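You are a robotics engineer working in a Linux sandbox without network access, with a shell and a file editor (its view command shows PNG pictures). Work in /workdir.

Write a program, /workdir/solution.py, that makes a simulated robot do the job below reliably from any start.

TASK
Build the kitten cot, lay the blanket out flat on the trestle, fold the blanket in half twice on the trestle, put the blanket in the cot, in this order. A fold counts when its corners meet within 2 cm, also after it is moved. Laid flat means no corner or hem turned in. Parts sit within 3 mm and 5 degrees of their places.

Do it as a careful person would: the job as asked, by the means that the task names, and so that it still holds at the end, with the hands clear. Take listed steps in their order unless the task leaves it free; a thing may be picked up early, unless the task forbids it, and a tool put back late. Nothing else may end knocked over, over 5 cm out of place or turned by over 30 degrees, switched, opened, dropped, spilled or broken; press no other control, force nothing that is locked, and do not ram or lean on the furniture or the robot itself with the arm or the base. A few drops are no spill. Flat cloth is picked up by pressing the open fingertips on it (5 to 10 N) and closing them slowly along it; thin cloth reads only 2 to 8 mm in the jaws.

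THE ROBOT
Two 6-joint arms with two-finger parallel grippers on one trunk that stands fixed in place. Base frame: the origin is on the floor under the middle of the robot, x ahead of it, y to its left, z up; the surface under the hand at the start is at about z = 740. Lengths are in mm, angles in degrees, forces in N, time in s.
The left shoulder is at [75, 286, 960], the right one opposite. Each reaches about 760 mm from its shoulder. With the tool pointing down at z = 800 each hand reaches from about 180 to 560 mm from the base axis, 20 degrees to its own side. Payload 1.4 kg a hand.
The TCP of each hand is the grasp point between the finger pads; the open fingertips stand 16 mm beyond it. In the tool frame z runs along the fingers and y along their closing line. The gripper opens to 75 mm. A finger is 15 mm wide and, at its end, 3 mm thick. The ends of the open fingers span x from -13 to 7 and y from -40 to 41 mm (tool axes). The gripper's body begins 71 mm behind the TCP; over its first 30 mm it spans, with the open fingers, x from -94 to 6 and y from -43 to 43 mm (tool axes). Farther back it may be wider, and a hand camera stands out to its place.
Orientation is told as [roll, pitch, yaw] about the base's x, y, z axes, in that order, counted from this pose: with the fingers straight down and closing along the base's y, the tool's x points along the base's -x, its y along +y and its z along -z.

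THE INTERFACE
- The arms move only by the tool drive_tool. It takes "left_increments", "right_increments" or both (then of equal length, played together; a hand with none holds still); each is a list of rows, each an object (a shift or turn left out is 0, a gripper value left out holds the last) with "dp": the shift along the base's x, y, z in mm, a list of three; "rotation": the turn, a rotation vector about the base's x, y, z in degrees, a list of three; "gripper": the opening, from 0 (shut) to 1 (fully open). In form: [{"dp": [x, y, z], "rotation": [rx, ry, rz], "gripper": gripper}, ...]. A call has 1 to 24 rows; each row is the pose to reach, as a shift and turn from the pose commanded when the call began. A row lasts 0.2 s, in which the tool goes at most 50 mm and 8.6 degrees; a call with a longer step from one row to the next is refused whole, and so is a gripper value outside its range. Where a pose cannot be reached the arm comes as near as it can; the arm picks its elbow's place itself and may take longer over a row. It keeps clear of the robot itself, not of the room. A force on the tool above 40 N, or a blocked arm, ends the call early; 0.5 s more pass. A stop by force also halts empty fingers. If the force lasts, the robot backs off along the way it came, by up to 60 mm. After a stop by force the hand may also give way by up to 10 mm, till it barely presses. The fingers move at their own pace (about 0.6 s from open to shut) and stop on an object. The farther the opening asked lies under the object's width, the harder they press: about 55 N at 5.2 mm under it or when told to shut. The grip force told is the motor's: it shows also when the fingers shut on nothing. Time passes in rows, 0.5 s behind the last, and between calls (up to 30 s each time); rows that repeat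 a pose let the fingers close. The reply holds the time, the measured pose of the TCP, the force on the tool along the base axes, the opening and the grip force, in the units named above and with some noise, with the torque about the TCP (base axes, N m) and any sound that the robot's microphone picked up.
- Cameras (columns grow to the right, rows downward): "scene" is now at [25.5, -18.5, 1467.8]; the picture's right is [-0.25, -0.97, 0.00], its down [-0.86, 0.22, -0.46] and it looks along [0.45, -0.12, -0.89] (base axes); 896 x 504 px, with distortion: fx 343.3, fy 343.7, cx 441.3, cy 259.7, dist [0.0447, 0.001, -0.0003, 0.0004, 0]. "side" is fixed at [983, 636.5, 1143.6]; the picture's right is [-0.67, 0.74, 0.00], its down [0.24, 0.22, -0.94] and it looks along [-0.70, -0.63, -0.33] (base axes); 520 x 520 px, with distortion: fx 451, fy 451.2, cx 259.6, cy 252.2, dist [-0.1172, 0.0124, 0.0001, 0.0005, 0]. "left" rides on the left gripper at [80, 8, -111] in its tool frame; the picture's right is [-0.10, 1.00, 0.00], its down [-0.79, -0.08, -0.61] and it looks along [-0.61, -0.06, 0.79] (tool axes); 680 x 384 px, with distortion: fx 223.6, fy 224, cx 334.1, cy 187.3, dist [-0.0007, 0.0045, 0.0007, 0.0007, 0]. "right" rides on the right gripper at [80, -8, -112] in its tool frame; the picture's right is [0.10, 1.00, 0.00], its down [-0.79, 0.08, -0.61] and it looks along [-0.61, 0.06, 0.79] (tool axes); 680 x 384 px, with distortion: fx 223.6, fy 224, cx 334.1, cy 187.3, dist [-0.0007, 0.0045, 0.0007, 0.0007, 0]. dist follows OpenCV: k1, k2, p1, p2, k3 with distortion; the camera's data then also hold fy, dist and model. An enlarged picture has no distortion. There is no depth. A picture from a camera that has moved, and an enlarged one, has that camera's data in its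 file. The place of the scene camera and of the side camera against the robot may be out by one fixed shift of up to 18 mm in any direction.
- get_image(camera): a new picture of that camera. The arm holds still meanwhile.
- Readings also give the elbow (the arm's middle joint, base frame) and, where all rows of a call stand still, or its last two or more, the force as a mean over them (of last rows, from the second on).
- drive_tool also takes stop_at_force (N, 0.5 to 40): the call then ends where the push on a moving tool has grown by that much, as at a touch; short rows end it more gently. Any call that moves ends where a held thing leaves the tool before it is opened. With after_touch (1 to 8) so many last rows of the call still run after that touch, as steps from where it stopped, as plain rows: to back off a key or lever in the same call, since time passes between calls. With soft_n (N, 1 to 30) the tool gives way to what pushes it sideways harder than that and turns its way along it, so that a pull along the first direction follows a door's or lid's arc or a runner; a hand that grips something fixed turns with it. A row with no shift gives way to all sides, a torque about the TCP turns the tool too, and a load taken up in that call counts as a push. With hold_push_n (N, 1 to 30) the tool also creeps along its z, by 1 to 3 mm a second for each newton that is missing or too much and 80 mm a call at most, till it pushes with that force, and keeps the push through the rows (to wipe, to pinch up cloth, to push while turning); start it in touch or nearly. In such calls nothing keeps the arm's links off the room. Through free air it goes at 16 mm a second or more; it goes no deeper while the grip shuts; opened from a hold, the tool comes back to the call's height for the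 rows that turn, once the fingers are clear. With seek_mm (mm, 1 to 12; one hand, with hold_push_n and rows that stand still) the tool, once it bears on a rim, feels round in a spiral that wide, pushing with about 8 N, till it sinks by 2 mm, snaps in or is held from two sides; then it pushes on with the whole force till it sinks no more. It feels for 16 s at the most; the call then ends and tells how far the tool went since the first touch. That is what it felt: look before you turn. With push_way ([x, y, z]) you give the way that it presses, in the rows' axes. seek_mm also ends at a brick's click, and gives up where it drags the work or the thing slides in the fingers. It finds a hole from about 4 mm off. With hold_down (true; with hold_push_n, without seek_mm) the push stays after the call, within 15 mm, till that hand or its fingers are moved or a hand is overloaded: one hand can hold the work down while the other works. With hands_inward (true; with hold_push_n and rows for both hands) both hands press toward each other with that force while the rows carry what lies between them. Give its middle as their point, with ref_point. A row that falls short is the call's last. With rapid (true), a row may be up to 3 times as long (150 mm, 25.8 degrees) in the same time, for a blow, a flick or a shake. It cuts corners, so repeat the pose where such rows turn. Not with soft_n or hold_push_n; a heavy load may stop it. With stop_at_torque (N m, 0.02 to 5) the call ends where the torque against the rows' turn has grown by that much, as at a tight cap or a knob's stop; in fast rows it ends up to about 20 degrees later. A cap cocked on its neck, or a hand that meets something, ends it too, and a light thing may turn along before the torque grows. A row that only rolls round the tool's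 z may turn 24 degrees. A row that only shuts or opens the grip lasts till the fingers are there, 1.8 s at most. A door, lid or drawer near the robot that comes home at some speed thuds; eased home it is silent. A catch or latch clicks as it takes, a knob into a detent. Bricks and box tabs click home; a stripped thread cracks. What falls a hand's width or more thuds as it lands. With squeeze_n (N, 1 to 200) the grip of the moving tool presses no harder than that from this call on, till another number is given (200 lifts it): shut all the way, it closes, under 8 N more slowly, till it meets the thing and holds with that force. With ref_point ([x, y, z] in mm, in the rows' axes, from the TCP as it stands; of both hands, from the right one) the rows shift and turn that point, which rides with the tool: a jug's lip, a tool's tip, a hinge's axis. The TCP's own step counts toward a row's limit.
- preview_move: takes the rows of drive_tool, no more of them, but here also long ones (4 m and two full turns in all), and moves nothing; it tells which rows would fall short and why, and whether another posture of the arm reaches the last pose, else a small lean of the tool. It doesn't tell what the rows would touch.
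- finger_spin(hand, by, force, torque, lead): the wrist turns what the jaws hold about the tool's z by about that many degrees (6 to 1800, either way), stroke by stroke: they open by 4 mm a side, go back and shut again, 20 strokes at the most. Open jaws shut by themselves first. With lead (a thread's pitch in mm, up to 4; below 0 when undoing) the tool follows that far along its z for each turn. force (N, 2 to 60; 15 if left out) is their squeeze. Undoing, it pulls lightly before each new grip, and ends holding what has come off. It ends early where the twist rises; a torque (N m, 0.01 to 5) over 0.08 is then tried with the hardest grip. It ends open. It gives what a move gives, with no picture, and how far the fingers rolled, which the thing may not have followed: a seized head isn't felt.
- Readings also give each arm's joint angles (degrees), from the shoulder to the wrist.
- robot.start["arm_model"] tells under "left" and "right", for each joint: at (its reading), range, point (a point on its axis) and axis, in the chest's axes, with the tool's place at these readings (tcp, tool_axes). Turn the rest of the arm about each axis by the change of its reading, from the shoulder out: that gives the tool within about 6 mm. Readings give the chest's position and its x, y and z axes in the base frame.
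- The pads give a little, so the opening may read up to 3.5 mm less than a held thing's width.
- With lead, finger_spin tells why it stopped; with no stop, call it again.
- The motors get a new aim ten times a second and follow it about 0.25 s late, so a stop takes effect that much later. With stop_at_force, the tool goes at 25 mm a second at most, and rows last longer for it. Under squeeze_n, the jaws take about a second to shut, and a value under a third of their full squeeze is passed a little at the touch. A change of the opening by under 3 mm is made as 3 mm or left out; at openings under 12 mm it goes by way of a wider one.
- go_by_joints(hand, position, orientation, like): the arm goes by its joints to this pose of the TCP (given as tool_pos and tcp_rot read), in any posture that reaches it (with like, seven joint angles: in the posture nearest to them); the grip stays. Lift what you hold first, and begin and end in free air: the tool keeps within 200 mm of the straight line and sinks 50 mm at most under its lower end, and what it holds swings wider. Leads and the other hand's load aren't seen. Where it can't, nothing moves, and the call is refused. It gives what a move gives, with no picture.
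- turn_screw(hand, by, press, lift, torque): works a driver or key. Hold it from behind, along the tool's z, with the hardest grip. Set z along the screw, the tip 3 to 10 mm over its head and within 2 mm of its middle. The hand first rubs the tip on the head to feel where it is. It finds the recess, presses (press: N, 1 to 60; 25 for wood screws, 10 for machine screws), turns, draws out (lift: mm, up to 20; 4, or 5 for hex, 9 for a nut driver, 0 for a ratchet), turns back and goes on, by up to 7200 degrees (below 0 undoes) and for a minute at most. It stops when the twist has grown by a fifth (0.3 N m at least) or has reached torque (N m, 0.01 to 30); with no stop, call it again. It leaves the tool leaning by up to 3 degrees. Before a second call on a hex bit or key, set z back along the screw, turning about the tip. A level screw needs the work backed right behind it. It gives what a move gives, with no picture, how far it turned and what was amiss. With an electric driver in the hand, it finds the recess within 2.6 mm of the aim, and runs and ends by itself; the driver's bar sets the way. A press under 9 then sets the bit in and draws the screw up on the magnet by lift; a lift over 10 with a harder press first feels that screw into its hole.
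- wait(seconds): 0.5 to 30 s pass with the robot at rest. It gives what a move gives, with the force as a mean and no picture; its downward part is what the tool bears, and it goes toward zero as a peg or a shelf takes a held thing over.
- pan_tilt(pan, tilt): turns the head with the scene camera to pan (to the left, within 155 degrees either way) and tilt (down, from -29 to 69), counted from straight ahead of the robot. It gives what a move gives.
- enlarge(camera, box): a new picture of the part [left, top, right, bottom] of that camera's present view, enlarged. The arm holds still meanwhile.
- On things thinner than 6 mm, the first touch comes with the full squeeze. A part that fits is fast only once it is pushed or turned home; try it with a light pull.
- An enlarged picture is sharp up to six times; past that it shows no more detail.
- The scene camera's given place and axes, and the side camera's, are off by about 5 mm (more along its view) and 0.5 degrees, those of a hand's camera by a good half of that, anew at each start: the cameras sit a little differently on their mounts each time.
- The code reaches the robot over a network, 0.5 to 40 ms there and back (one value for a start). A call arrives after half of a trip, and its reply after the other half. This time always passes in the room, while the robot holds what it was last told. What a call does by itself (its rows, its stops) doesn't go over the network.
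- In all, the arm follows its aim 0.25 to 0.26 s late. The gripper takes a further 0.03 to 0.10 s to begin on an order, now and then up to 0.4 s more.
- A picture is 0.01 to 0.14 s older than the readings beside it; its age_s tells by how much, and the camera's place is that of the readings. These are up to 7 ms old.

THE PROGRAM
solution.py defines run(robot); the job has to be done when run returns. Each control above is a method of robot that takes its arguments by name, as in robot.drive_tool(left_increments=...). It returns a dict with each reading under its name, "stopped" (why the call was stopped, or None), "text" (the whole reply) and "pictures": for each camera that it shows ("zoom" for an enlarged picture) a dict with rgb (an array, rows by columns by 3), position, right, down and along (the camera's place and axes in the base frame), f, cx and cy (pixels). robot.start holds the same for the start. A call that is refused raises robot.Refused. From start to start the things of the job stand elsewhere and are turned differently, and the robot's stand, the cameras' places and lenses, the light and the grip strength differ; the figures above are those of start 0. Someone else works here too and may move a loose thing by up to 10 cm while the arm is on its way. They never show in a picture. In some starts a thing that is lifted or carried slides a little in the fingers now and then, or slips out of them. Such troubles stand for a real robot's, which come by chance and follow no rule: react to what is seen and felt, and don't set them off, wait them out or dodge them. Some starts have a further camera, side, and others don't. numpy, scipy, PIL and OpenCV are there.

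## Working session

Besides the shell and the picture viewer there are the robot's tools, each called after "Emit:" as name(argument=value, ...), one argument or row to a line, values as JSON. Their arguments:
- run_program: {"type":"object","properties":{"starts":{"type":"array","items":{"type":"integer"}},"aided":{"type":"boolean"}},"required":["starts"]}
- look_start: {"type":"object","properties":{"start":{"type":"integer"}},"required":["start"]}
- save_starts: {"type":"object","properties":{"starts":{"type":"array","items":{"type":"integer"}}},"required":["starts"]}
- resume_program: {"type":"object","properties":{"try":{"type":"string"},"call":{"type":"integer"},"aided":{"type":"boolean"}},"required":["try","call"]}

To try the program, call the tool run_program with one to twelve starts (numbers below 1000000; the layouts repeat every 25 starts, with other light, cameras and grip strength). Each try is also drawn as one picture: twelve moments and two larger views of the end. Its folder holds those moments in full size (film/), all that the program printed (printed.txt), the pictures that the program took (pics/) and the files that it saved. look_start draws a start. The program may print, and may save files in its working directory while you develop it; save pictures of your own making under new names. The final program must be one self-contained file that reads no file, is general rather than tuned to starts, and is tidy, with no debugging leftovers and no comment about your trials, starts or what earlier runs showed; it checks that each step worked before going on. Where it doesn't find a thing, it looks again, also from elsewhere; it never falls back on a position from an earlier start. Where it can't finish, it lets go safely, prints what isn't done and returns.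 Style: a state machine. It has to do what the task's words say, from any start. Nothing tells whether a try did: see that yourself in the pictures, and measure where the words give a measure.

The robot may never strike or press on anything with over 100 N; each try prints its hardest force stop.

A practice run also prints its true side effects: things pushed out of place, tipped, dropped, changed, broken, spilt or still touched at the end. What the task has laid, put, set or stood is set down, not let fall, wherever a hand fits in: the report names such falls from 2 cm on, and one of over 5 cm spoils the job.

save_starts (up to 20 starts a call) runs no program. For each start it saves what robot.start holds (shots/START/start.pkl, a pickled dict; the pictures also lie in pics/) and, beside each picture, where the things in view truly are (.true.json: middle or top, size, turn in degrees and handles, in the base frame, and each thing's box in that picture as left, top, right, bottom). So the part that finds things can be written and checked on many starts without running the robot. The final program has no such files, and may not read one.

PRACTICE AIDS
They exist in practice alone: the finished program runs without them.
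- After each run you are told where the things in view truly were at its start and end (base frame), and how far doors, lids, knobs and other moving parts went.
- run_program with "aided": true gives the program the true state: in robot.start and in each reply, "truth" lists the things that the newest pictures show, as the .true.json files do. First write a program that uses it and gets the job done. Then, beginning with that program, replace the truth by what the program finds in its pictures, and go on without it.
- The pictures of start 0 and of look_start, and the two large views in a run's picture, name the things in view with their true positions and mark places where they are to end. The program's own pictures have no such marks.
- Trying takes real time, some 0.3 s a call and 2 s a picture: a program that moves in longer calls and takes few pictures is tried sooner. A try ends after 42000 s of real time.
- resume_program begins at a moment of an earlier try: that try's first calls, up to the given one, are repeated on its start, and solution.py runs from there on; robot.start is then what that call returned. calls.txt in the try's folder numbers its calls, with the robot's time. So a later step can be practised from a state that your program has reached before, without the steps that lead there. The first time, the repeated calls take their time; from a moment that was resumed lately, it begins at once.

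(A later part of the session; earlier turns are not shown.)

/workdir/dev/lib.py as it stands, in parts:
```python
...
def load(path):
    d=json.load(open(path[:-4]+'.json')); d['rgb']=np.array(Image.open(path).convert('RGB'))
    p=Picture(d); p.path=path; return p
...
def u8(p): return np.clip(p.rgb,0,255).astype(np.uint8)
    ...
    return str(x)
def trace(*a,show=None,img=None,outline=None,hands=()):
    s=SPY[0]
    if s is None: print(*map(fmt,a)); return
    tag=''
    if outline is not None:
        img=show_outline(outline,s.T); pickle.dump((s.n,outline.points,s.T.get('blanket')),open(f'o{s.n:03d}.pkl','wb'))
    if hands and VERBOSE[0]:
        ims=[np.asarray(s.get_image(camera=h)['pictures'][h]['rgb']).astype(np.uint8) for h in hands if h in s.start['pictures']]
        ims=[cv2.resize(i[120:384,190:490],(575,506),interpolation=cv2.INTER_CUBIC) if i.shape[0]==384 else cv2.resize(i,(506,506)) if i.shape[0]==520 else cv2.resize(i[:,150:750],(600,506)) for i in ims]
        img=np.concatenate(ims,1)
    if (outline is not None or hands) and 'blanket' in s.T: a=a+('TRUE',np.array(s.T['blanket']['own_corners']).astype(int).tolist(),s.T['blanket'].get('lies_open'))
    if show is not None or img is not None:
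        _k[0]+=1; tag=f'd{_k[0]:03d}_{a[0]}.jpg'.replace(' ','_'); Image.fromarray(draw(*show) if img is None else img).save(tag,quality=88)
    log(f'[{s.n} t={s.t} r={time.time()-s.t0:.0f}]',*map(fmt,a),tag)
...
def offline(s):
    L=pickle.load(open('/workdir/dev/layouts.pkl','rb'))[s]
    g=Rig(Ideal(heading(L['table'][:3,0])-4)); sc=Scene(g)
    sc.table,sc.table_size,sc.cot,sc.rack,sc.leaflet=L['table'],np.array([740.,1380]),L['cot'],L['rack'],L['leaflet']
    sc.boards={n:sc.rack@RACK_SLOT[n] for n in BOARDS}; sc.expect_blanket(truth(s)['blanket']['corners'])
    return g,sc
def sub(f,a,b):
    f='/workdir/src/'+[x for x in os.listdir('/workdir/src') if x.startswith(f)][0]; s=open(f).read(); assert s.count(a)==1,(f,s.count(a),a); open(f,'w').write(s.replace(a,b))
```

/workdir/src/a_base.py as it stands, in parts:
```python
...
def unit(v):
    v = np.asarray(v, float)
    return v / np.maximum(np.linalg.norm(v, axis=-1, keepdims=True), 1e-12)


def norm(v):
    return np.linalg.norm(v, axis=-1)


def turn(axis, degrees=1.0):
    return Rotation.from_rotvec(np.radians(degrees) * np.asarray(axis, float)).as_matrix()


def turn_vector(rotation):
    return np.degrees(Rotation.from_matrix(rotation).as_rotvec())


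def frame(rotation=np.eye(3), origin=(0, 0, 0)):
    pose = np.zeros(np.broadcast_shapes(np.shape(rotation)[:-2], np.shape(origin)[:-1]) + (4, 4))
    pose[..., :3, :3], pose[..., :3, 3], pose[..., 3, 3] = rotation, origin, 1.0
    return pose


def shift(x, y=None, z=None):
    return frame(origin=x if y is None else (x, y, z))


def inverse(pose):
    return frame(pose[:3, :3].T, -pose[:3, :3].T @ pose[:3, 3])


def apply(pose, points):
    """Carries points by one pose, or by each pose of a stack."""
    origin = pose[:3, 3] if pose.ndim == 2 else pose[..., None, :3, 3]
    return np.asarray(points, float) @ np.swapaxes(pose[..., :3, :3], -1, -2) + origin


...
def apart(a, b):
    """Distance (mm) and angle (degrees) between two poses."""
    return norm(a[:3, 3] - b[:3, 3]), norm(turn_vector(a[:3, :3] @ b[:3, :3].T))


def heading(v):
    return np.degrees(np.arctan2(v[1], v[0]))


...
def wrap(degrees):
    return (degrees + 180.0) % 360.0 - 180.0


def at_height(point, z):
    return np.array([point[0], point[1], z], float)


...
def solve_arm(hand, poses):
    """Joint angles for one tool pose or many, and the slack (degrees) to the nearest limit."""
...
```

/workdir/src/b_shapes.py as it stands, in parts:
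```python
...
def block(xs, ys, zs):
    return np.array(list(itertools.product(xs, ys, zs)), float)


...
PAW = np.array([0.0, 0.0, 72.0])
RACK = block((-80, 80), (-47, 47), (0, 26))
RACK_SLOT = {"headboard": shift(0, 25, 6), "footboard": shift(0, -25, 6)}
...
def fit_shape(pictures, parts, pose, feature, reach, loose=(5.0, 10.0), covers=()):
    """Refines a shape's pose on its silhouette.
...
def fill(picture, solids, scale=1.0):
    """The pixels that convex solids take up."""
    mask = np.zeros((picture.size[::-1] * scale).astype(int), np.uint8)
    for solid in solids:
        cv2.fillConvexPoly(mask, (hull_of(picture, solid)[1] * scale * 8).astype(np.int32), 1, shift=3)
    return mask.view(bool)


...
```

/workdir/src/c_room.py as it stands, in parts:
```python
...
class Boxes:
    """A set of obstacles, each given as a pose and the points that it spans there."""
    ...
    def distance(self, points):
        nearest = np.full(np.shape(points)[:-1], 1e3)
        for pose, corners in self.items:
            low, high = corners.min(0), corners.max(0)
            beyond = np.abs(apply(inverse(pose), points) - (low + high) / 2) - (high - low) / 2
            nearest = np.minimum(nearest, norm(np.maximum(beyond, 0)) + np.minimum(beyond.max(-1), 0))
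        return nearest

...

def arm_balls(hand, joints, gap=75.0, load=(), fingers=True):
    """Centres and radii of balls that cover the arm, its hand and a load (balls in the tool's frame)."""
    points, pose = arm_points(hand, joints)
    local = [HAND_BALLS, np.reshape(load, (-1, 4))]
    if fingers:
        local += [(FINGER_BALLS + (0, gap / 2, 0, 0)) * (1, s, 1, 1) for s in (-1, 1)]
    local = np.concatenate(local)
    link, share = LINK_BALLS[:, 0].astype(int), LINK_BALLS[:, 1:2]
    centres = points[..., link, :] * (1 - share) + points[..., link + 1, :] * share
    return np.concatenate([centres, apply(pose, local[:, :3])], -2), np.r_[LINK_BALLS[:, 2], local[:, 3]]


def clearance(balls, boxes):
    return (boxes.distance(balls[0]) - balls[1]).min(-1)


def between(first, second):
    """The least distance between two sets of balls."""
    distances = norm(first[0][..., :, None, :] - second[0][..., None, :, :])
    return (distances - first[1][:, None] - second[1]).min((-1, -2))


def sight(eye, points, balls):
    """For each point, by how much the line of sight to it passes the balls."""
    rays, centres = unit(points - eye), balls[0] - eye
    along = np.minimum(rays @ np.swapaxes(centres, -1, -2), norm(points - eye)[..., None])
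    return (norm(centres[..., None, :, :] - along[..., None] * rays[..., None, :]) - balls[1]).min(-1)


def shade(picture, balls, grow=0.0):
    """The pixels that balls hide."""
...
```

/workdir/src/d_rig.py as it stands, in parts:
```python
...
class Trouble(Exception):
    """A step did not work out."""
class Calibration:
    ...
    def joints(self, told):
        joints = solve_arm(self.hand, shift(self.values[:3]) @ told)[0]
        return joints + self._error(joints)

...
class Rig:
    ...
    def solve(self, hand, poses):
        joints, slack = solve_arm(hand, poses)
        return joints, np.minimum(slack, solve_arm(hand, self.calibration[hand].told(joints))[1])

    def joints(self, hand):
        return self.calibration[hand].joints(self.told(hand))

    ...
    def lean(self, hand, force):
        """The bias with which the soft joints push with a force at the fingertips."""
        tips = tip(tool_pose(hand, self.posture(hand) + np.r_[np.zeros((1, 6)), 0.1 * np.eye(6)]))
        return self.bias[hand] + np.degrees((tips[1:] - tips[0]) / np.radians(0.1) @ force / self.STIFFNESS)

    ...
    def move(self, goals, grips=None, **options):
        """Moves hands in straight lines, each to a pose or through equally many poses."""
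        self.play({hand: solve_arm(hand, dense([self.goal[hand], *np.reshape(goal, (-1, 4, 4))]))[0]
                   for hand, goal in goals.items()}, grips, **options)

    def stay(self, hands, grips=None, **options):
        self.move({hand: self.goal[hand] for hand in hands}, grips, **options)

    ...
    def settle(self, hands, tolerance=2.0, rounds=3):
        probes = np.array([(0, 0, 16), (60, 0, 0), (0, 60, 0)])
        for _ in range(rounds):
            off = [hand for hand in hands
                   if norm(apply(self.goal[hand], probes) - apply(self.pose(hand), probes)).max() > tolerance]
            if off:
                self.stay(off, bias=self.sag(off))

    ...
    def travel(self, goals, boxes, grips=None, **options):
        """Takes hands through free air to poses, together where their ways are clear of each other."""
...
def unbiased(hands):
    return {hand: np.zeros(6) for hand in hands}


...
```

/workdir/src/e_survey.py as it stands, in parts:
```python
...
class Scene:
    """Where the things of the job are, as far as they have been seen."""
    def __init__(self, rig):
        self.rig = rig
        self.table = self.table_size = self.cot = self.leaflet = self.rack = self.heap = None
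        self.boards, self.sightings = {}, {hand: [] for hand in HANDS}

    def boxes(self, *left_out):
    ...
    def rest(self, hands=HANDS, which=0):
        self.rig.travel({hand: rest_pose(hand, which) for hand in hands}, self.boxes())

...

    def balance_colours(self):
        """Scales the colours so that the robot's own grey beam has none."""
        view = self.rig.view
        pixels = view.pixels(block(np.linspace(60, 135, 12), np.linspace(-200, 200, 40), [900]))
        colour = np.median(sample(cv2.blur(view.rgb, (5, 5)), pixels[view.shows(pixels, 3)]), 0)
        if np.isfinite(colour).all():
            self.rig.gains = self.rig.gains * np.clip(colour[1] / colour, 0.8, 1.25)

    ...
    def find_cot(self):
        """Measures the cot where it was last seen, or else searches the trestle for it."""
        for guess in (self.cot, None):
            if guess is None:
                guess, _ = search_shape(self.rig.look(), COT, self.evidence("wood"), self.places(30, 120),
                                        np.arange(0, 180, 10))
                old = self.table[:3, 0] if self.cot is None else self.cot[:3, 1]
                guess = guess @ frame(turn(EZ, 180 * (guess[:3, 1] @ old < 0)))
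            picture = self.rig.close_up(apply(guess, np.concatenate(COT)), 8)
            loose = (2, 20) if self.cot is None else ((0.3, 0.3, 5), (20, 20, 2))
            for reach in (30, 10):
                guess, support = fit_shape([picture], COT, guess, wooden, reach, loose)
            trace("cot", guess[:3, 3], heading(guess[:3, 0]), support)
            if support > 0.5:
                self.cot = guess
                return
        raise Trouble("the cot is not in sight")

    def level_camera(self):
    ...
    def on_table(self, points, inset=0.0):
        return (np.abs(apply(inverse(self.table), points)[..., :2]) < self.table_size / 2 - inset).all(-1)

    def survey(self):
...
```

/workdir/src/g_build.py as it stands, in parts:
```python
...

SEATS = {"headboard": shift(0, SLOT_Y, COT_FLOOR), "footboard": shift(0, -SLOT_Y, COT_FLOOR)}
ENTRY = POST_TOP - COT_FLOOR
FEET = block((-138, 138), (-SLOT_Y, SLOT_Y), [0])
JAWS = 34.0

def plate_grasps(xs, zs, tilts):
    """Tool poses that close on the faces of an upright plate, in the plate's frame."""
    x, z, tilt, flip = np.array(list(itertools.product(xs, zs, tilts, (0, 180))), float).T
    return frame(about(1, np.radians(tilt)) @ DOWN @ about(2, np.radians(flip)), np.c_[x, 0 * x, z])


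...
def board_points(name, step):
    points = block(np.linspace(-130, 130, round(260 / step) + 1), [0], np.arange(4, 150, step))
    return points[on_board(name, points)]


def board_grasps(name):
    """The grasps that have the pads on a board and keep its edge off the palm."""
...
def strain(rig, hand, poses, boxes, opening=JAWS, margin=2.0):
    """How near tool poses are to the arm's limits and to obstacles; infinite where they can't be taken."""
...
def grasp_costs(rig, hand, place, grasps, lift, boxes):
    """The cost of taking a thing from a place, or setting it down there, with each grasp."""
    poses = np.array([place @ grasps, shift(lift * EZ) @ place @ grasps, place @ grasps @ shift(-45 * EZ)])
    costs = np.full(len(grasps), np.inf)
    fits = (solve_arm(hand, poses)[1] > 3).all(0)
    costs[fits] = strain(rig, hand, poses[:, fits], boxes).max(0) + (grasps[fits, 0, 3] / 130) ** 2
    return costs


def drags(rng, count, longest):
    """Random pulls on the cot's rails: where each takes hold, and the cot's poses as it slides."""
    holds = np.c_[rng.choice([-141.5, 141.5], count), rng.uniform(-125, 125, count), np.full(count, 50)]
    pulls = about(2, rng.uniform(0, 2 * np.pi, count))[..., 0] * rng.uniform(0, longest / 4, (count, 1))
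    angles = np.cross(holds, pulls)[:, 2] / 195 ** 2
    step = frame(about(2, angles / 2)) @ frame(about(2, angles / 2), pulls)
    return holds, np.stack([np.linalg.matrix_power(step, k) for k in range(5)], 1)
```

```bash
cd /workdir && cat >> src/g_build.py <<'E'


def draw_lots(rng, costs, count):
    weights = np.exp(costs.min() - costs)
    return rng.choice(len(costs), count, p=weights / weights.sum())


class Builder:
    """Takes the boards from the rack, passes them from hand to hand and slides them into the cot's posts."""

    def __init__(self, rig, scene):
        self.rig, self.scene, self.rng = rig, scene, np.random.default_rng(0)
        self.grasps = {name: board_grasps(name) for name in BOARDS}
        self.holder = self.grip = None

    def approach(self, hand, pose, boxes):
        self.rig.travel({hand: pose @ shift(-55 * EZ)}, boxes, {hand: JAWS})

    def take(self, hand, pose):
        """Moves the open fingers over a board or a rail and closes them; tells whether they hold it."""
        rig = self.rig
        rig.move({hand: [pose @ shift(-50 * EZ), pose]}, bias=rig.sag([hand]), pace=0.5)
        rig.settle([hand], 2.5, 2)
        rig.stay([hand], {hand: 0})
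        trace("took", hand, rig.gap(hand), (inverse(pose) @ rig.pose(hand))[:3, 3])
        if 4 < rig.gap(hand) < 15:
            return True
        self.release(hand)
        return False

    def release(self, hand):
        rig = self.rig
        rig.move({hand: rig.pose(hand)}, bias=unbiased([hand]), more=True)
        rig.stay([hand], {hand: JAWS}, more=True)
        rig.load[hand] = ()
        rig.move({hand: rig.goal[hand] @ shift(-55 * EZ)})

    def drag_cot(self, cost_of, count):
        """Slides the cot by a rail to the pose of least cost that one pull can bring it to."""
        rig, scene = self.rig, self.scene
        holds, slides = drags(self.rng, count, 120)
        ends, around = scene.cot @ slides[:, -1], scene.boxes("cot", "table", *scene.seated)
        fits = scene.on_table(apply(ends, FEET), 12).all(1) & (around.distance(apply(ends, COT_RIM)).min(1) > 8)
        holds, slides, options = holds[fits], slides[fits], []
        costs = np.array([cost_of(end) for end in ends[fits]])
        for i, hand in itertools.product(np.argsort(costs)[:25], set(HANDS) - {self.holder}):
            grasps = frame(turn(EZ, 90), holds[i]) @ plate_grasps([0], [0], range(-60, 61, 10))
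            poses = scene.cot @ slides[i][:, None] @ grasps
            strains = (strain(rig, hand, poses[0], scene.boxes("blanket"), margin=0)
                       + strain(rig, hand, np.r_[poses, poses @ shift(-55 * EZ)], scene.boxes("cot", "blanket", *scene.seated)).max(0)
                       + (1 + grasps[:, 2, 2]))
            options.append((costs[i] + 0.3 * strains.min(), hand, poses[:, np.argmin(strains)]))
        cost, hand, poses = min(options, key=lambda option: option[0], default=(np.inf, None, None))
        if not np.isfinite(cost):
            raise Trouble("the cot can't be brought within reach")
        goal = poses[-1] @ inverse(poses[0]) @ scene.cot
        trace("drag", hand, cost, poses[0, :3, 3], poses[0, :3, 2], "to", goal[:3, 3], heading(goal[:3, 0]))
        scene.make_way(hand, poses)
        self.approach(hand, poses[0], scene.boxes())
        before = scene.cot
        scene.find_cot()
        if apart(before, scene.cot)[0] < 5 and self.take(hand, poses[0]):
            rig.move({hand: poses[1:]}, pace=0.25)
            rig.settle([hand], 4, 3)
            self.release(hand)
        scene.find_cot()

    def seat_costs(self, name, hand, cot, grasps):
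        boxes = self.scene.boxes("cot", name, *self.scene.seated) + Boxes((cot, part) for part in COT_BOXES)
        return grasp_costs(self.rig, hand, cot @ SEATS[name], grasps, ENTRY + 14, boxes)

    def bring_within_reach(self, name):
        def reach(cot):
            return min(np.sort(self.seat_costs(name, hand, cot, self.grasps[name]))[3] for hand in HANDS)

        scene = self.scene
        for allowed in (1.2, 2.0, 2.5, 3.0, 4.0):
            trace("reach", reach(scene.cot))
            if reach(scene.cot) < allowed:
                return
            self.drag_cot(lambda cot: reach(cot) + norm(apply(cot, FEET) - apply(scene.cot, FEET)).max() / 200, 600)
        raise Trouble("the posts stay out of reach")

    def meeting(self, name, hand, grips, costs):
        """The best way to pass a board on: its cost, the giver's grip, the board's pose and the taker's grip."""
        rig, scene, rng, count, grasps = self.rig, self.scene, self.rng, 60000, self.grasps[name]
        ends = self.seat_costs(name, OTHER[hand], scene.cot, grasps)
        if not np.isfinite(ends).any():
            wanted = grasps[np.argmin(self.seat_costs(name, hand, scene.cot, grasps))]
            ends = 12 - norm(apply(grasps, [(0, 0, -90)])[:, 0] - apply(wanted, (0, 0, -90))) / 60
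        turns = Rotation.from_euler("xyz", rng.uniform(-1, 1, (count, 3)) * (35, 35, 180), True).as_matrix()
        places = frame(turns, rng.uniform((240, -250, 860), (460, 250, 1020), (count, 3)))
        i, j = draw_lots(rng, costs, count), draw_lots(rng, ends, count)
        poses = {hand: places @ grips[i], OTHER[hand]: places @ grasps[j]}
        fits = np.flatnonzero(np.all([solve_arm(h, poses[h] @ shift(back * EZ))[1] > 14
                                      for h in HANDS for back in (0, -55)], 0))[:1500]
        if not len(fits):
            return np.inf, None, None, None
        balls = [arm_balls(h, solve_arm(h, poses[h][fits])[0], JAWS) for h in HANDS]
        points, boxes, eye = apply(places[fits], board_points(name, 45)), scene.boxes(name), rig.view.eye
        room = np.min([between(*balls), boxes.distance(points).min(1)] + [clearance(b, boxes) for b in balls], 0)
        behind = eye + (points - eye) * (eye[2] - TABLE_Z) / (eye[2] - points[..., 2:])
        seen = ((np.minimum(*(sight(eye, behind, b) for b in balls)) > 5) & (behind[..., 0] > 220)
                & scene.on_table(behind) & (scene.boxes("table", "cot", "blanket", name).distance(behind) > 20))
        facing = np.abs((places[fits, :3, 1] * unit(places[fits, :3, 3] - eye)).sum(1))
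        totals = (costs[i[fits]] + ends[j[fits]] + (np.maximum(40 - room, 0) / 12) ** 2 + 2 * (1 - seen.mean(1))
                  + 3 * np.maximum(0.4 - facing, 0) + 1 - places[fits, 2, 2]
                  + 0.5 * (1 - places[fits, :3, 0] @ scene.cot[:3, 0]) + np.where(room > 15, 0, np.inf))
        best = fits[np.argmin(totals)]
        return totals.min(), grips[i[best]], places[best], grasps[j[best]]

    def hold(self, name, hand, grip):
        self.holder, self.grip = hand, grip
        points = apply(inverse(grip), board_points(name, 28))
        self.rig.load[hand] = np.c_[points, np.full(len(points), 8)]

    def watch(self, name):
        """Measures how the board sits in the hand."""
        rig, hand = self.rig, self.holder
        if rig.gap(hand) < 4:
            raise Trouble("the %s slipped out" % name)
        guess = rig.pose(hand) @ inverse(self.grip)
        pose = self.scene.see_board(name, guess, ((1.5, 6, 1.5), (10, 2.5, 10)))
        if pose is not None:
            self.hold(name, hand, inverse(pose) @ rig.pose(hand))

    def fetch(self, name):
        rig, scene, grasps, options = self.rig, self.scene, self.grasps[name], []
        place = scene.boards[name]
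        for hand in HANDS:
            costs = grasp_costs(rig, hand, place, grasps, 50, scene.boxes(name))
            if np.isfinite(costs).any():
                direct = costs + self.seat_costs(name, hand, scene.cot, grasps)
                cost, grip, _, _ = self.meeting(name, hand, grasps, costs)
                options += [(direct.min(), hand, grasps[np.argmin(direct)]), (cost + 1, hand, grip)]
        cost, hand, grip = min(options, key=lambda option: option[0], default=(np.inf, None, None))
        if not np.isfinite(cost):
            raise Trouble("the %s is out of reach" % name)
        trace("fetch", name, hand, cost, grip[:3, 3], grip[:3, 2])
        scene.make_way(hand, [place @ grip])
        self.approach(hand, place @ grip, scene.boxes())
        seen = scene.see_board(name, place, ((1, 0.3, 3), (10, 10, 1)))
        if seen is None or apart(seen, place)[0] > 12 or not self.take(hand, place @ grip):
            raise Trouble("the %s is not where it was" % name)
        del scene.boards[name]
        self.hold(name, hand, inverse(place) @ rig.pose(hand))
        rig.move({hand: shift(50 * EZ) @ rig.goal[hand]}, pace=0.25)

    def can_insert(self, name):
        return self.seat_costs(name, self.holder, self.scene.cot, self.grip[None])[0] < 6

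    def pass_on(self, name):
        rig, scene, giver, taker = self.rig, self.scene, self.holder, OTHER[self.holder]
        cost, _, place, grip = self.meeting(name, giver, self.grip[None], np.zeros(1))
        if not np.isfinite(cost):
            raise Trouble("the hands can't meet")
        trace("meeting", cost, place[:3, 3], place[:3, 0], place[:3, 2], grip[:3, 3], grip[:3, 2])
        scene.make_way(giver, [place @ self.grip])
        rig.travel({giver: place @ self.grip}, scene.boxes())
        self.watch(name)
        rig.move({giver: place @ self.grip}, bias=rig.sag([giver]))
        self.approach(taker, place @ grip, scene.boxes())
        self.watch(name)
        place = rig.pose(giver) @ inverse(self.grip)
        if not self.take(taker, place @ grip):
            raise Trouble("the other hand missed the %s" % name)
        self.hold(name, taker, self.grip @ inverse(rig.pose(giver)) @ rig.pose(taker))
        self.release(giver)
        scene.rest([giver], 2)

    def insert(self, name):
        rig, scene, hand = self.rig, self.scene, self.holder

        def above(height, offset=(0, 0)):
            return scene.cot @ SEATS[name] @ shift(*offset, height) @ self.grip

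        def feet():
            return apply(inverse(scene.cot @ SEATS[name]) @ rig.pose(hand) @ inverse(self.grip), [(-134, 0, 0), (134, 0, 0)])

        scene.make_way(hand, [above(0)])
        rig.travel({hand: above(ENTRY + 18)}, scene.boxes())
        rig.settle([hand], 5, 1)
        scene.find_cot()
        for offset in ((0, 0), (0, 0), (0, 2.5), (0, -2.5), (2, 0), (-2, 0)):
            self.watch(name)
            rig.move({hand: above(ENTRY + 12, offset)}, bias=rig.sag([hand]))
            self.watch(name)
            rig.move({hand: above(ENTRY + 5, offset)}, bias=rig.sag([hand]))
            for _ in range(5):
                trace("feet", feet().ravel())
                if (np.abs(feet() - [(-134, 0, 0), (134, 0, 0)] - (*offset, ENTRY + 5)) < (0.8, 1.5, 3)).all():
                    break
                rig.stay([hand], bias=rig.sag([hand]))
            rig.move({hand: above(ENTRY - 18, offset)}, pace=0.12)
            trace("entered", feet().ravel(), rig.reading[hand + "_contact_force"], board=name)
            if feet()[:, 2].max() < ENTRY - 6:
                break
            rig.move({hand: above(ENTRY + 14)})
        else:
            raise Trouble("the %s does not go into the posts" % name)
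        rig.move({hand: above(-3)}, pace=0.2)
        trace("down", feet().ravel(), rig.reading[hand + "_contact_force"], board=name)
        rig.stay([hand], bias={hand: rig.lean(hand, -5 * EZ)}, rows=2)
        trace("pushed", feet().ravel(), rig.reading[hand + "_contact_force"], board=name)
        self.release(hand)
        self.holder = None
        scene.seated.append(name)
        scene.find_cot()
        trace("released", board=name)

    def build(self, name):
        self.bring_within_reach(name)
        self.fetch(name)
        for _ in range(3):
            if self.can_insert(name):
                break
            self.pass_on(name)
        self.insert(name)
E
cat > /tmp/e.py <<'E'
import sys; sys.path.insert(0,'/workdir/dev')
from lib import *
sub('g','JAWS = 34.0','''COT_RIM = np.r_[block((-149, 149), np.linspace(-188, 188, 9), [20]), block(np.linspace(-149, 149, 7), (-188, 188), [20])]
JAWS = 34.0''')
sub('g','place @ grasps @ shift(-45 * EZ)','place @ grasps @ shift(-55 * EZ)')
sub('e','''        self.boards, self.sightings = {}, {hand: [] for hand in HANDS}
''','''        self.boards, self.seated, self.sightings = {}, [], {hand: [] for hand in HANDS}
''')
sub('e','''                self.cot = guess
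                return
''','''                self.cot = guess
                self.boards.update({name: guess @ SEATS[name] for name in self.seated})
                return
''')
sub('e','''            picture = self.rig.close_up(apply(guess, np.concatenate(COT)), 8)
''','''            picture = self.close_up(apply(guess, np.concatenate(COT)), self.seated)
''')
sub('e','''    def balance_colours(self):''','''    def make_way(self, hand, poses):
        """Takes the other arm out of the way of a hand that is to go to these poses."""
        rig = self.rig
        balls = arm_balls(hand, solve_arm(hand, np.asarray(poses))[0], load=rig.load[hand])
        for which in (2, 0):
            if between(balls, rig.balls(OTHER[hand])).min() < 80:
                self.rest([OTHER[hand]], which)

    def close_up(self, points, boards=(), solids=()):
        """A close-up in which the arms, the beam and the given boards and solids count as hidden."""
        rig = self.rig
        picture = rig.close_up(points, 8)
        picture.hidden = fill(picture, [BEAM + 3 * EX, *solids] + [apply(self.boards[name], part * (1.02, 1.6, 1.03))
                                                                   for name in boards for part in BOARDS[name]])
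        for hand in HANDS:
            picture.hidden |= shade(picture, arm_balls(hand, rig.joints(hand), rig.gap(hand)), 6)
        return picture

    def see_board(self, name, pose, loose):
        """The pose of a board near a guess, or None."""
        pale = [] if self.leaflet is None else [apply(self.leaflet, LEAFLET[0])]
        picture = self.close_up(apply(pose, np.concatenate(BOARDS[name])), set(self.boards) - {name}, pale)
        guess = pose
        for reach in (20, 6):
            pose, support = fit_shape([picture], BOARDS[name], pose, colourless, reach, loose)
        trace("board", name, support, (inverse(guess) @ pose)[:3, 3], turn_vector((inverse(guess) @ pose)[:3, :3]), board=name, pose=inverse(self.cot) @ pose, show=(picture, BOARDS[name], pose))
        return pose if support > 0.55 else None

    def balance_colours(self):''')
sub('g','''SEATS = {"headboard": shift(0, SLOT_Y, COT_FLOOR), "footboard": shift(0, -SLOT_Y, COT_FLOOR)}
''','')
sub('b','''RACK = block(''','''SEATS = {"headboard": shift(0, SLOT_Y, COT_FLOOR), "footboard": shift(0, -SLOT_Y, COT_FLOOR)}
RACK = block(''')
s=open('/workdir/dev/lib.py').read()
s=s.replace("def trace(*a,show=None,img=None,outline=None,hands=()):","def trace(*a,show=None,img=None,outline=None,hands=(),board=None,pose=None):")
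s=s.replace("    tag=''\n","""    tag=''
    if board and s.T:
        if pose is None: s.get_image(camera='scene')
        if board in s.T:
            o=s.T[board]; c=s.T['kitten cot'] if 'kitten cot' in s.T else s.T['cot']; C=frame(turn(EZ,c['yaw']),at_height(c.get('centre',c.get('top')),740)); mid=(0,0,o['size'][2]/2)
            t=apply(inverse(C),o['centre'])
            if pose is None: a+=('TRUE',t-apply(SEATS[board],mid),wrap(o['yaw']-c['yaw']),o['tilt'])
            else: a+=('ERR',apply(pose,mid)-t,wrap(heading(pose[:3,0])-o['yaw']+c['yaw']))
""",1)
open('/workdir/dev/lib.py','w').write(s)
E
python3 /tmp/e.py; cat > /tmp/t.py <<'E'
import sys; sys.path.insert(0,'/workdir/dev')
import lib
from lib import *
out=[]
lib.trace=lambda *a,**k: out.append(' '.join(map(fmt,a))) if a[0] in('fetch','meeting','drag') else None
for s in map(int,sys.argv[1:]):
    g,sc=offline(s); t=time.time(); b=Builder(g,sc); out.clear()
    st={}
    def find_cot():
        sc.boards.update({n:sc.cot@SEATS[n] for n in sc.seated})
    sc.find_cot=find_cot; sc.see_board=lambda n,p,l:p
    take,rel=b.take,b.release
    def take2(h,p):
        r=take(h,p); st['p']=p if abs(p[2,3]-790)<.1 and b.holder is None and norm(p[:3,3]-sc.cot[:3,3])<220 else None; return r
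    def rel2(h):
        if st['p'] is not None: sc.cot=g.pose(h)@inverse(st['p'])@sc.cot
        rel(h)
    b.take,b.release=take2,rel2
    try:
        for n in BOARDS: b.build(n)
    except Trouble as e: out.append('TROUBLE %s %s'%(e,[(t.name,t.lineno) for t in traceback.extract_tb(e.__traceback__)[1:]]))
    print(s,round(g.robot.t),round(time.time()-t,1),' | '.join(re.sub(r'\s+',' ',o if o[0]=='T' else o[:34]) for o in out),flush=True)
E
python3 /tmp/t.py $(seq 0 12) > /tmp/o1 & python3 /tmp/t.py $(seq 13 24) > /tmp/o2; wait; cat /tmp/o1 /tmp/o2
```

```text
0 53 2.6 drag right 0.58 [ 302.5 -278.5 79 | fetch headboard left 3.93 [105.  | meeting 1.98 [ 347.4 -101.7 915.2 | TROUBLE the footboard is out of reach [('build', 274), ('fetch', 199)]
1 74 2.9 drag right 0.66 [ 348.1 -328.5 79 | fetch headboard right 1.13 [-75.  | fetch footboard left 3.28 [-60. - | meeting 1.95 [341.3 -75.2 914.7] [
2 69 2.3 drag right 2.17 [ 398.1 -378.5 79 | fetch headboard left 5.07 [ 60.  | meeting 3.05 [312.1 -24.1 865.6] [ | fetch footboard right 0.25 [-45. 
3 95 1.5 fetch headboard left 7.83 [ 45.  | meeting 6.57 [343.6 58.5 921.5] [ | meeting 5.30 [422.2 -11. 878.9] [ | fetch footboard left 3.83 [105.  | meeting 1.89 [437.3 106.9 871.7] [
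4 94 2.6 drag right 0.66 [ 348.1 -328.5 79 | fetch headboard left 5.93 [ 30.  | meeting 3.64 [408.4 199.5 882.8] [ | fetch footboard left 4.13 [-120.  | meeting 1.75 [ 428.2 -130.3 923.9
5 91 2.9 drag right 1.80 [ 542.4 -511.5 79 | fetch headboard left 7.79 [-60. - | meeting 6.32 [335.1 0.1 939.3] [ | meeting 0.70 [316.3 5.7 864.5] [ | fetch footboard left 0.50 [-30. -
6 113 3.9 drag right 0.64 [551.4 15.5 790.  | fetch headboard left 7.92 [ 45.  | meeting 6.58 [372. 122.4 911.4] [ | meeting 1.06 [453.7 39.5 904.9] [ | fetch footboard left 4.25 [120.  | meeting 2.17 [364.1 247.5 863.8] [
7 88 3.3 drag right 0.46 [ 494.1 -428.5 79 | fetch headboard left 3.16 [ 45.  | meeting 1.96 [312.1 -24.1 865.6] [ | fetch footboard left 6.45 [105.  | meeting 2.36 [292.3 -2. 908.3] [
8 63 3.0 drag right 0.64 [551.4 15.5 790.  | fetch headboard left 2.14 [-75. - | fetch footboard left 0.24 [-45. -
9 91 2.8 drag right 0.46 [ 494.1 -428.5 79 | fetch headboard left 3.40 [ 45.  | meeting 1.96 [312.1 -24.1 865.6] [ | fetch footboard left 4.81 [105.  | meeting 1.98 [ 279.6 -118.5 914.8
10 90 2.9 drag right 0.58 [ 302.5 -278.5 79 | fetch headboard left 5.30 [-90. - | meeting 3.06 [395.7 69. 959.2] [ | fetch footboard left 3.71 [-120.  | meeting 0.96 [ 445.6 -145.4 869.1
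11 56 2.2 drag right 2.17 [ 398.1 -378.5 79 | fetch headboard right 3.05 [-60.  | fetch footboard right 1.07 [-90. 
12 56 2.0 drag right 2.17 [ 398.1 -378.5 79 | fetch headboard right 2.06 [-45.  | fetch footboard right 0.24 [-45. 
13 0 1.1 TROUBLE the cot can't be brought within reach [('build', 273), ('bring_within_reach', 142), ('drag_cot', 116)]
14 83 2.5 drag right 0.66 [ 348.1 -328.5 79 | fetch headboard left 3.95 [ 60.  | meeting 2.77 [402.6 242.3 948.1] [ | fetch footboard left 4.48 [-90. - | meeting 3.32 [421.8 8. 880.5] [
15 84 2.4 drag right 2.17 [ 398.1 -378.5 79 | fetch headboard left 8.00 [ 60.  | meeting 4.69 [ 444.1 221.8 1006.5 | fetch footboard left 3.55 [-105.  | meeting 1.66 [425. 99. 917.] [ 0.
16 61 1.9 drag right 1.25 [ 542.4 -511.5 79 | fetch headboard left 5.86 [-45. - | fetch footboard left 1.21 [-30. -
17 60 2.2 drag right 2.59 [ 542.4 -511.5 79 | fetch headboard left 6.74 [-75. - | fetch footboard left 0.50 [-30. -
18 10 1.3 drag right 0.66 [ 348.1 -328.5 79 | TROUBLE the headboard is out of reach [('build', 274), ('fetch', 199)]
19 91 3.5 drag right 0.45 [ 447.4 -528.5 79 | fetch headboard left 3.73 [ 30.  | meeting 2.15 [368.1 182.6 860.9] [ | fetch footboard left 5.55 [105.  | meeting 2.49 [374.1 208.3 861.8] [
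20 69 2.5 drag right 2.17 [ 398.1 -378.5 79 | fetch headboard left 5.04 [ 60.  | meeting 3.76 [449.8 75.9 863.1] [ | fetch footboard right 2.11 [-75. 
21 54 3.1 drag right 0.46 [ 494.1 -428.5 79 | fetch headboard right 0.24 [-45.  | fetch footboard right 0.09 [-15. 
22 0 1.1 TROUBLE the cot can't be brought within reach [('build', 273), ('bring_within_reach', 142), ('drag_cot', 116)]
23 52 1.5 fetch headboard right 0.83 [-45.  | fetch footboard right 1.76 [-45. 
24 83 1.8 fetch headboard left 4.97 [ 60.  | meeting 2.76 [445.9 166.6 876.3] [ | fetch footboard left 11.50 [75. 0 | meeting 6.91 [339.6 130.5 912.7] [
```

```bash
cd /workdir && cat > /tmp/u.py <<'E'
import sys; sys.path.insert(0,'/workdir/dev')
from lib import *
for s in (13,2):
  g,sc=offline(s); b=Builder(g,sc); n='headboard'; c0=sc.cot
  for yaw in (0,5,10,15,20,25,30):
    row=[]
    for dx in (-80,-40,0,40,80,120):
        P=c0@frame(turn(EZ,yaw),(dx,0,0)); x=apply(P,FEET)[:,0].min(); P=shift(sc.table[0,3]-370+12-x,0,0)@P
        row.append('%s%4.1f/%4.1f'%(' ' if sc.on_table(apply(P,FEET),11).all() else '*',*[np.sort(b.seat_costs(n,h,P,b.grasps[n]))[3] for h in HANDS]))
    print(s,yaw,round(P[0,3]-c0[0,3]),*row)
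E
python3 /tmp/u.py
```

```text
13 0 -41   inf/ inf   inf/ inf   inf/ inf   inf/ inf   inf/ inf   inf/ 3.1
13 5 -30   inf/ inf   inf/ inf   inf/ inf   inf/ inf   inf/ 3.6 * inf/ 0.8
13 10 -20   inf/ inf   inf/ inf   inf/ inf   inf/ inf   inf/ 0.7 * inf/ 0.2
13 15 -11   inf/ inf   inf/ inf   inf/ inf   inf/ 0.8   inf/ 0.2 * inf/ 0.2
13 20 -4   inf/ inf   inf/ inf   inf/ 1.4   inf/ 0.2 * inf/ 0.2 * inf/ 0.2
13 25 1   3.0/ inf   inf/ 2.1   inf/ 0.2   inf/ 0.2 * inf/ 0.2 * inf/ 0.2
13 30 5   0.7/ inf   2.3/ 0.3   inf/ 0.2   inf/ 0.2 * inf/ 0.2 * inf/ 0.2
2 0 -41   inf/ inf   inf/ inf   inf/ inf   inf/ inf   inf/ inf   inf/ 2.2
2 5 -30   inf/ inf   inf/ inf   inf/ inf   inf/ inf   inf/ 2.3 * inf/ 1.1
2 10 -20   inf/ inf   inf/ inf   inf/ 3.5   inf/ 0.6   inf/ 0.3 * inf/ 0.3
2 15 -11   inf/ inf   inf/ 2.4   inf/ 0.2   inf/ 0.2   inf/ 0.2 * inf/ 0.2
2 20 -4   inf/ 2.2   inf/ 0.2   inf/ 0.2   inf/ 0.2 * inf/ 0.2 * inf/ 0.2
2 25 1   inf/ 0.4   inf/ 0.2   inf/ 0.2   inf/ 0.2 * inf/ 0.2 * inf/ 0.2
2 30 5   inf/ 0.3   inf/ 0.2   inf/ 0.2   inf/ 0.2 * inf/ 0.2 * inf/ 0.2
```

```bash
cd /workdir && cat > /tmp/e.py <<'E'
import sys; sys.path.insert(0,'/workdir/dev')
from lib import *
sub('g','rng.uniform(-125, 125, count), np.full(count, 50)]','np.clip(rng.uniform(-200, 200, count), -130, 130), np.full(count, 50)]')
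sub('g',"[..., 0] * rng.uniform(0, longest / 4, (count, 1))","[..., 0] * longest / 4 * np.sqrt(rng.random((count, 1)))")
sub('g',"/ 200, 600)","/ 200, 1500)")
sub('g',"drags(self.rng, count, 120)","drags(self.rng, count, 100)")
s=open('/workdir/src/g_build.py').read()
a=s.index('    def meeting('); b=s.index('    def hold(')
s=s[:a]+'''    def meeting_costs(self, name, places, grips):
        """How awkward it is for both hands to hold a board in each of these poses."""
        scene, eye = self.scene, self.rig.view.eye
        solved = {hand: self.rig.solve(hand, places @ [grip, grip @ shift(-55 * EZ)]) for hand, grip in grips.items()}
        slack = np.min([slack for _, slack in solved.values()], (0, 1))
        fits = np.flatnonzero(slack > 6)[:1500]
        costs, places = np.full(len(places), np.inf), places[fits]
        balls = [arm_balls(hand, solved[hand][0][0, fits], JAWS) for hand in HANDS]
        points, boxes = apply(places, board_points(name, 45)), scene.boxes()
        room = np.min([between(*balls), boxes.distance(points).min(1)] + [clearance(b, boxes) for b in balls], 0)
        behind = eye + (points - eye) * (eye[2] - TABLE_Z) / (eye[2] - points[..., 2:])
        seen = ((np.minimum(*(sight(eye, behind, b) for b in balls)) > 5) & (behind[..., 0] > 220)
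                & scene.on_table(behind) & (scene.boxes("table", "cot", "blanket").distance(behind) > 20))
        facing = np.abs((places[:, :3, 1] * unit(places[:, :3, 3] - eye)).sum(1))
        costs[fits] = ((np.maximum(40 - room, 0) / 12) ** 2 + (np.maximum(22 - slack[fits], 0) / 8) ** 2
                       + 3 * (1 - seen.mean(1)) + 4 * np.maximum(0.45 - facing, 0) + 1 - places[:, 2, 2]
                       + 0.5 * (1 - places[:, :3, 0] @ scene.cot[:3, 0]))
        return costs

    def meeting(self, name, hand, grips, costs):
        """The best way to pass a board on: its cost, the giver's grip, the board's pose and the taker's grip."""
        cot, rng, count, grasps = self.scene.cot, self.rng, 40000, self.grasps[name]
        ends = self.seat_costs(name, OTHER[hand], cot, grasps)
        if ends.min() > 4:
            wanted = grasps[np.argmin(self.seat_costs(name, hand, cot, grasps))]
            ends = 8 + crowding(grasps, wanted[None])
        i, j = draw_lots(rng, costs, 4000), draw_lots(rng, ends, 4000)
        costs = costs[i] + ends[j]
        pairs = draw_lots(rng, costs + crowding(grips[i], grasps[j]), count)
        draws = rng.uniform((240, -250, 860, -35, -35, -180), (460, 250, 1020, 35, 35, 180), (count, 6))
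        for spread in (1.0, 0.6, 0.3, 0.0):
            places = frame(Rotation.from_euler("xyz", draws[:, 3:], True).as_matrix(), draws[:, :3])
            totals = costs[pairs] + self.meeting_costs(name, places, {hand: grips[i[pairs]], OTHER[hand]: grasps[j[pairs]]})
            best = np.repeat(np.argsort(totals)[:40], 25)
            pairs, draws = pairs[best], draws[best] + spread * rng.normal(0, (30, 30, 20, 8, 8, 10), (len(best), 6))
        return totals[best[0]], grips[i[pairs[0]]], places[best[0]], grasps[j[pairs[0]]]

'''+s[b:]
s=s.replace('''def draw_lots(''','''def crowding(first, second):
    """How much two hands on one board are in each other's way."""
    balls = hand_balls(JAWS)
    return (np.maximum(40 - between(*((apply(grips, balls[:, :3]), balls[:, 3]) for grips in (first, second))), 0) / 12) ** 2


def draw_lots(''').replace('''        if not np.isfinite(cost):
            raise Trouble("the hands can't meet")''','''        if cost > 20:
            raise Trouble("the hands can't meet")''')
open('/workdir/src/g_build.py','w').write(s)
sub('c','''    local = [HAND_BALLS, np.reshape(load, (-1, 4))]
    if fingers:
        local += [(FINGER_BALLS + (0, gap / 2, 0, 0)) * (1, s, 1, 1) for s in (-1, 1)]
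    local = np.concatenate(local)
''','''    local = np.r_[hand_balls(gap) if fingers else HAND_BALLS, np.reshape(load, (-1, 4))]
''')
sub('c','''def arm_balls(''','''def hand_balls(gap):
    return np.concatenate([HAND_BALLS] + [(FINGER_BALLS + (0, gap / 2, 0, 0)) * (1, s, 1, 1) for s in (-1, 1)])


def arm_balls(''')
E
python3 /tmp/e.py; sed -i 's/o\[:34\]/o.split("[")[0]/' /tmp/t.py; cp /tmp/t.py dev/off_build.py; python3 /tmp/t.py $(seq 0 12) > /tmp/o1 & python3 /tmp/t.py $(seq 13 24) > /tmp/o2; wait; cat /tmp/o1 /tmp/o2
```

```text
0 89 7.0 drag right 0.65  | fetch headboard left 3.16  | meeting 1.98  | fetch footboard left 8.91  | meeting 7.75 
1 59 5.7 drag right 0.72  | fetch headboard right 1.13  | fetch footboard right 2.12 
2 74 5.7 drag right 0.91  | fetch headboard left 3.09  | meeting 1.64  | fetch footboard right 0.25 
3 102 3.7 fetch headboard left 9.77  | meeting 8.57  | meeting 1.88  | fetch footboard left 3.49  | meeting 1.88 
4 90 6.9 drag right 0.72  | fetch headboard left 3.30  | meeting 2.25  | fetch footboard left 3.25  | meeting 1.33 
5 57 5.6 drag right 1.14  | fetch headboard right 1.41  | fetch footboard right 2.34 
6 119 8.8 drag right 0.59  | fetch headboard left 9.89  | meeting 8.72  | meeting 1.91  | fetch footboard left 3.51  | meeting 2.11 
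7 89 8.2 drag right 0.45  | fetch headboard left 2.96  | meeting 1.69  | fetch footboard left 4.20  | meeting 1.99 
8 64 5.9 drag right 0.59  | fetch headboard left 2.92  | fetch footboard left 0.24 
9 85 7.1 drag right 0.45  | fetch headboard left 3.00  | meeting 1.60  | fetch footboard left 3.64  | meeting 2.22 
10 98 6.9 drag right 0.65  | fetch headboard left 4.00  | meeting 2.60  | fetch footboard left 2.76  | meeting 1.07 
11 58 5.4 drag right 0.91  | fetch headboard right 0.93  | fetch footboard right 1.07 
12 60 4.8 drag right 0.91  | fetch headboard right 0.48  | fetch footboard right 0.24 
13 85 5.7 drag right 1.14  | fetch headboard left 3.07  | meeting 1.56  | fetch footboard left 4.01  | meeting 2.39 
14 87 5.9 drag right 0.72  | fetch headboard left 3.22  | meeting 1.93  | fetch footboard left 3.58  | meeting 1.75 
15 95 5.4 drag right 0.91  | fetch headboard left 3.58  | meeting 2.09  | fetch footboard left 4.09  | meeting 2.05 
16 88 5.4 drag right 1.10  | fetch headboard left 9.66  | meeting 8.35  | meeting 0.61  | fetch footboard left 1.21 
17 93 6.1 drag right 1.14  | fetch headboard left 3.51  | meeting 2.54  | fetch footboard left 2.82  | meeting 0.90 
18 89 6.8 drag right 0.72  | fetch headboard left 5.67  | meeting 4.28  | fetch footboard left 2.82  | meeting 1.39 
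19 91 7.7 drag right 0.44  | fetch headboard left 3.10  | meeting 1.67  | fetch footboard left 3.99  | meeting 2.15 
20 71 6.3 drag right 0.91  | fetch headboard left 3.21  | meeting 1.90  | fetch footboard right 2.11 
21 54 7.6 drag right 0.45  | fetch headboard right 0.24  | fetch footboard right 0.09 
22 23 4.6 drag right 1.14  | fetch headboard left 3.62  | meeting 2.28  | TROUBLE no clear way for the arm [('build', 293), ('pass_on', 238), ('approach', 84), ('travel', 184)]
23 52 3.3 fetch headboard right 0.83  | fetch footboard right 1.76 
24 78 3.4 fetch headboard left 3.29  | meeting 2.31  | fetch footboard left 6.61  | meeting 3.81 
```

```bash
cd /workdir && cat > solution.py <<'E'
import sys; sys.path.insert(0,'/workdir/dev')
from lib import *
@guard
def run(robot):
    g=Rig(robot); sc=Scene(g); sc.survey(); b=Builder(g,sc)
    for n in BOARDS: b.build(n)
    sc.rest(which=2)
    trace('rack',img=u8(g.close_up(apply(sc.rack,RACK),10)))
E
```

```text
(no output)
```

Emit:
run_program(
  starts=[21,13,8],
  aided=true,
)

```text
start 21: the program ran to its end; ended at 127 s after 81 calls; force stops 0; side effects: none; picture: runs/013_start21/film.png
truly, at the start (base frame, mm): headboard middle [464.0, 150.0, 820.0], turned -9.0 degrees; footboard middle [457.0, 101.0, 781.0], turned -9.0 degrees; blanket middle [431.0, -139.0, 764.0], its own corners [[373.0, -85.0, 743.0], [509.0, -31.0, 755.0], [413.0, -155.0, 803.0], [275.0, -238.0, 743.0]], 22% lying open; trestle top [580.0, -150.0, 740.0], turned -90.0 degrees; cot top [435.0, -570.0, 768.0], turned -90.0 degrees; board rack middle [460.0, 125.0, 753.0], turned -9.0 degrees; kitten cot middle [435.0, -570.0, 782.0], turned -90.0 degrees
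truly, at the end (base frame, mm): headboard middle [590.0, -563.0, 871.0], turned -86.0 degrees; footboard middle [456.0, 95.0, 781.0], turned -9.0 degrees; blanket middle [431.0, -139.0, 764.0], its own corners [[373.0, -85.0, 743.0], [509.0, -31.0, 755.0], [413.0, -155.0, 803.0], [275.0, -238.0, 743.0]], 22% lying open; trestle top [580.0, -150.0, 740.0], turned -90.0 degrees; cot top [423.0, -577.0, 768.0], turned -86.0 degrees; kitten cot middle [423.0, -577.0, 782.0], turned -86.0 degrees

start 13: the program ran to its end; ended at 153 s after 117 calls; force stops 0; side effects: kb head is still touched; picture: runs/013_start13/film.png
truly, at the start (base frame, mm): headboard middle [379.0, 435.0, 820.0], turned 20.0 degrees; footboard middle [396.0, 388.0, 781.0], turned 20.0 degrees; blanket middle [426.0, 14.0, 764.0], its own corners [[366.0, 67.0, 743.0], [500.0, 126.0, 754.0], [414.0, -8.0, 799.0], [269.0, -83.0, 743.0]], 23% lying open; trestle top [580.0, 50.0, 740.0], turned -90.0 degrees; cot top [435.0, -370.0, 768.0], turned -90.0 degrees; board rack middle [387.0, 411.0, 753.0], turned 20.0 degrees; kitten cot middle [435.0, -370.0, 782.0], turned -90.0 degrees
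truly, at the end (base frame, mm): headboard middle [583.0, -381.0, 910.0], turned -75.0 degrees; footboard middle [396.0, 388.0, 781.0], turned 20.0 degrees; blanket middle [426.0, 14.0, 764.0], its own corners [[366.0, 67.0, 743.0], [500.0, 126.0, 754.0], [414.0, -8.0, 799.0], [269.0, -83.0, 743.0]], 23% lying open; trestle top [580.0, 50.0, 740.0], turned -90.0 degrees; cot top [423.0, -430.0, 768.0], turned -75.0 degrees; kitten cot middle [423.0, -430.0, 782.0], turned -75.0 degrees; cot leaflet middle [755.0, 17.0, 873.0], turned -80.0 degrees

start 8: the program ran to its end; ended at 174 s after 112 calls; force stops 0; side effects: none; picture: runs/013_start8/film.png
truly, at the start (base frame, mm): headboard middle [212.0, 636.0, 820.0], turned 16.0 degrees; footboard middle [226.0, 588.0, 781.0], turned 16.0 degrees; blanket middle [431.0, 316.0, 764.0], its own corners [[363.0, 369.0, 744.0], [430.0, 450.0, 755.0], [425.0, 296.0, 790.0], [357.0, 157.0, 743.0]], 23% lying open; trestle top [516.0, 375.0, 740.0], turned -45.0 degrees; cot top [711.0, -25.0, 768.0], turned -45.0 degrees; board rack middle [219.0, 612.0, 753.0], turned 16.0 degrees
truly, at the end (base frame, mm): headboard middle [806.0, 92.0, 843.0], turned -47.0 degrees; footboard middle [226.0, 583.0, 781.0], turned 16.0 degrees; blanket middle [431.0, 316.0, 764.0], its own corners [[363.0, 369.0, 744.0], [430.0, 450.0, 755.0], [425.0, 296.0, 790.0], [357.0, 157.0, 743.0]], 23% lying open; trestle top [516.0, 375.0, 740.0], turned -45.0 degrees; cot top [681.0, -26.0, 768.0], turned -46.0 degrees; kitten cot middle [681.0, -26.0, 782.0], turned -46.0 degrees
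```

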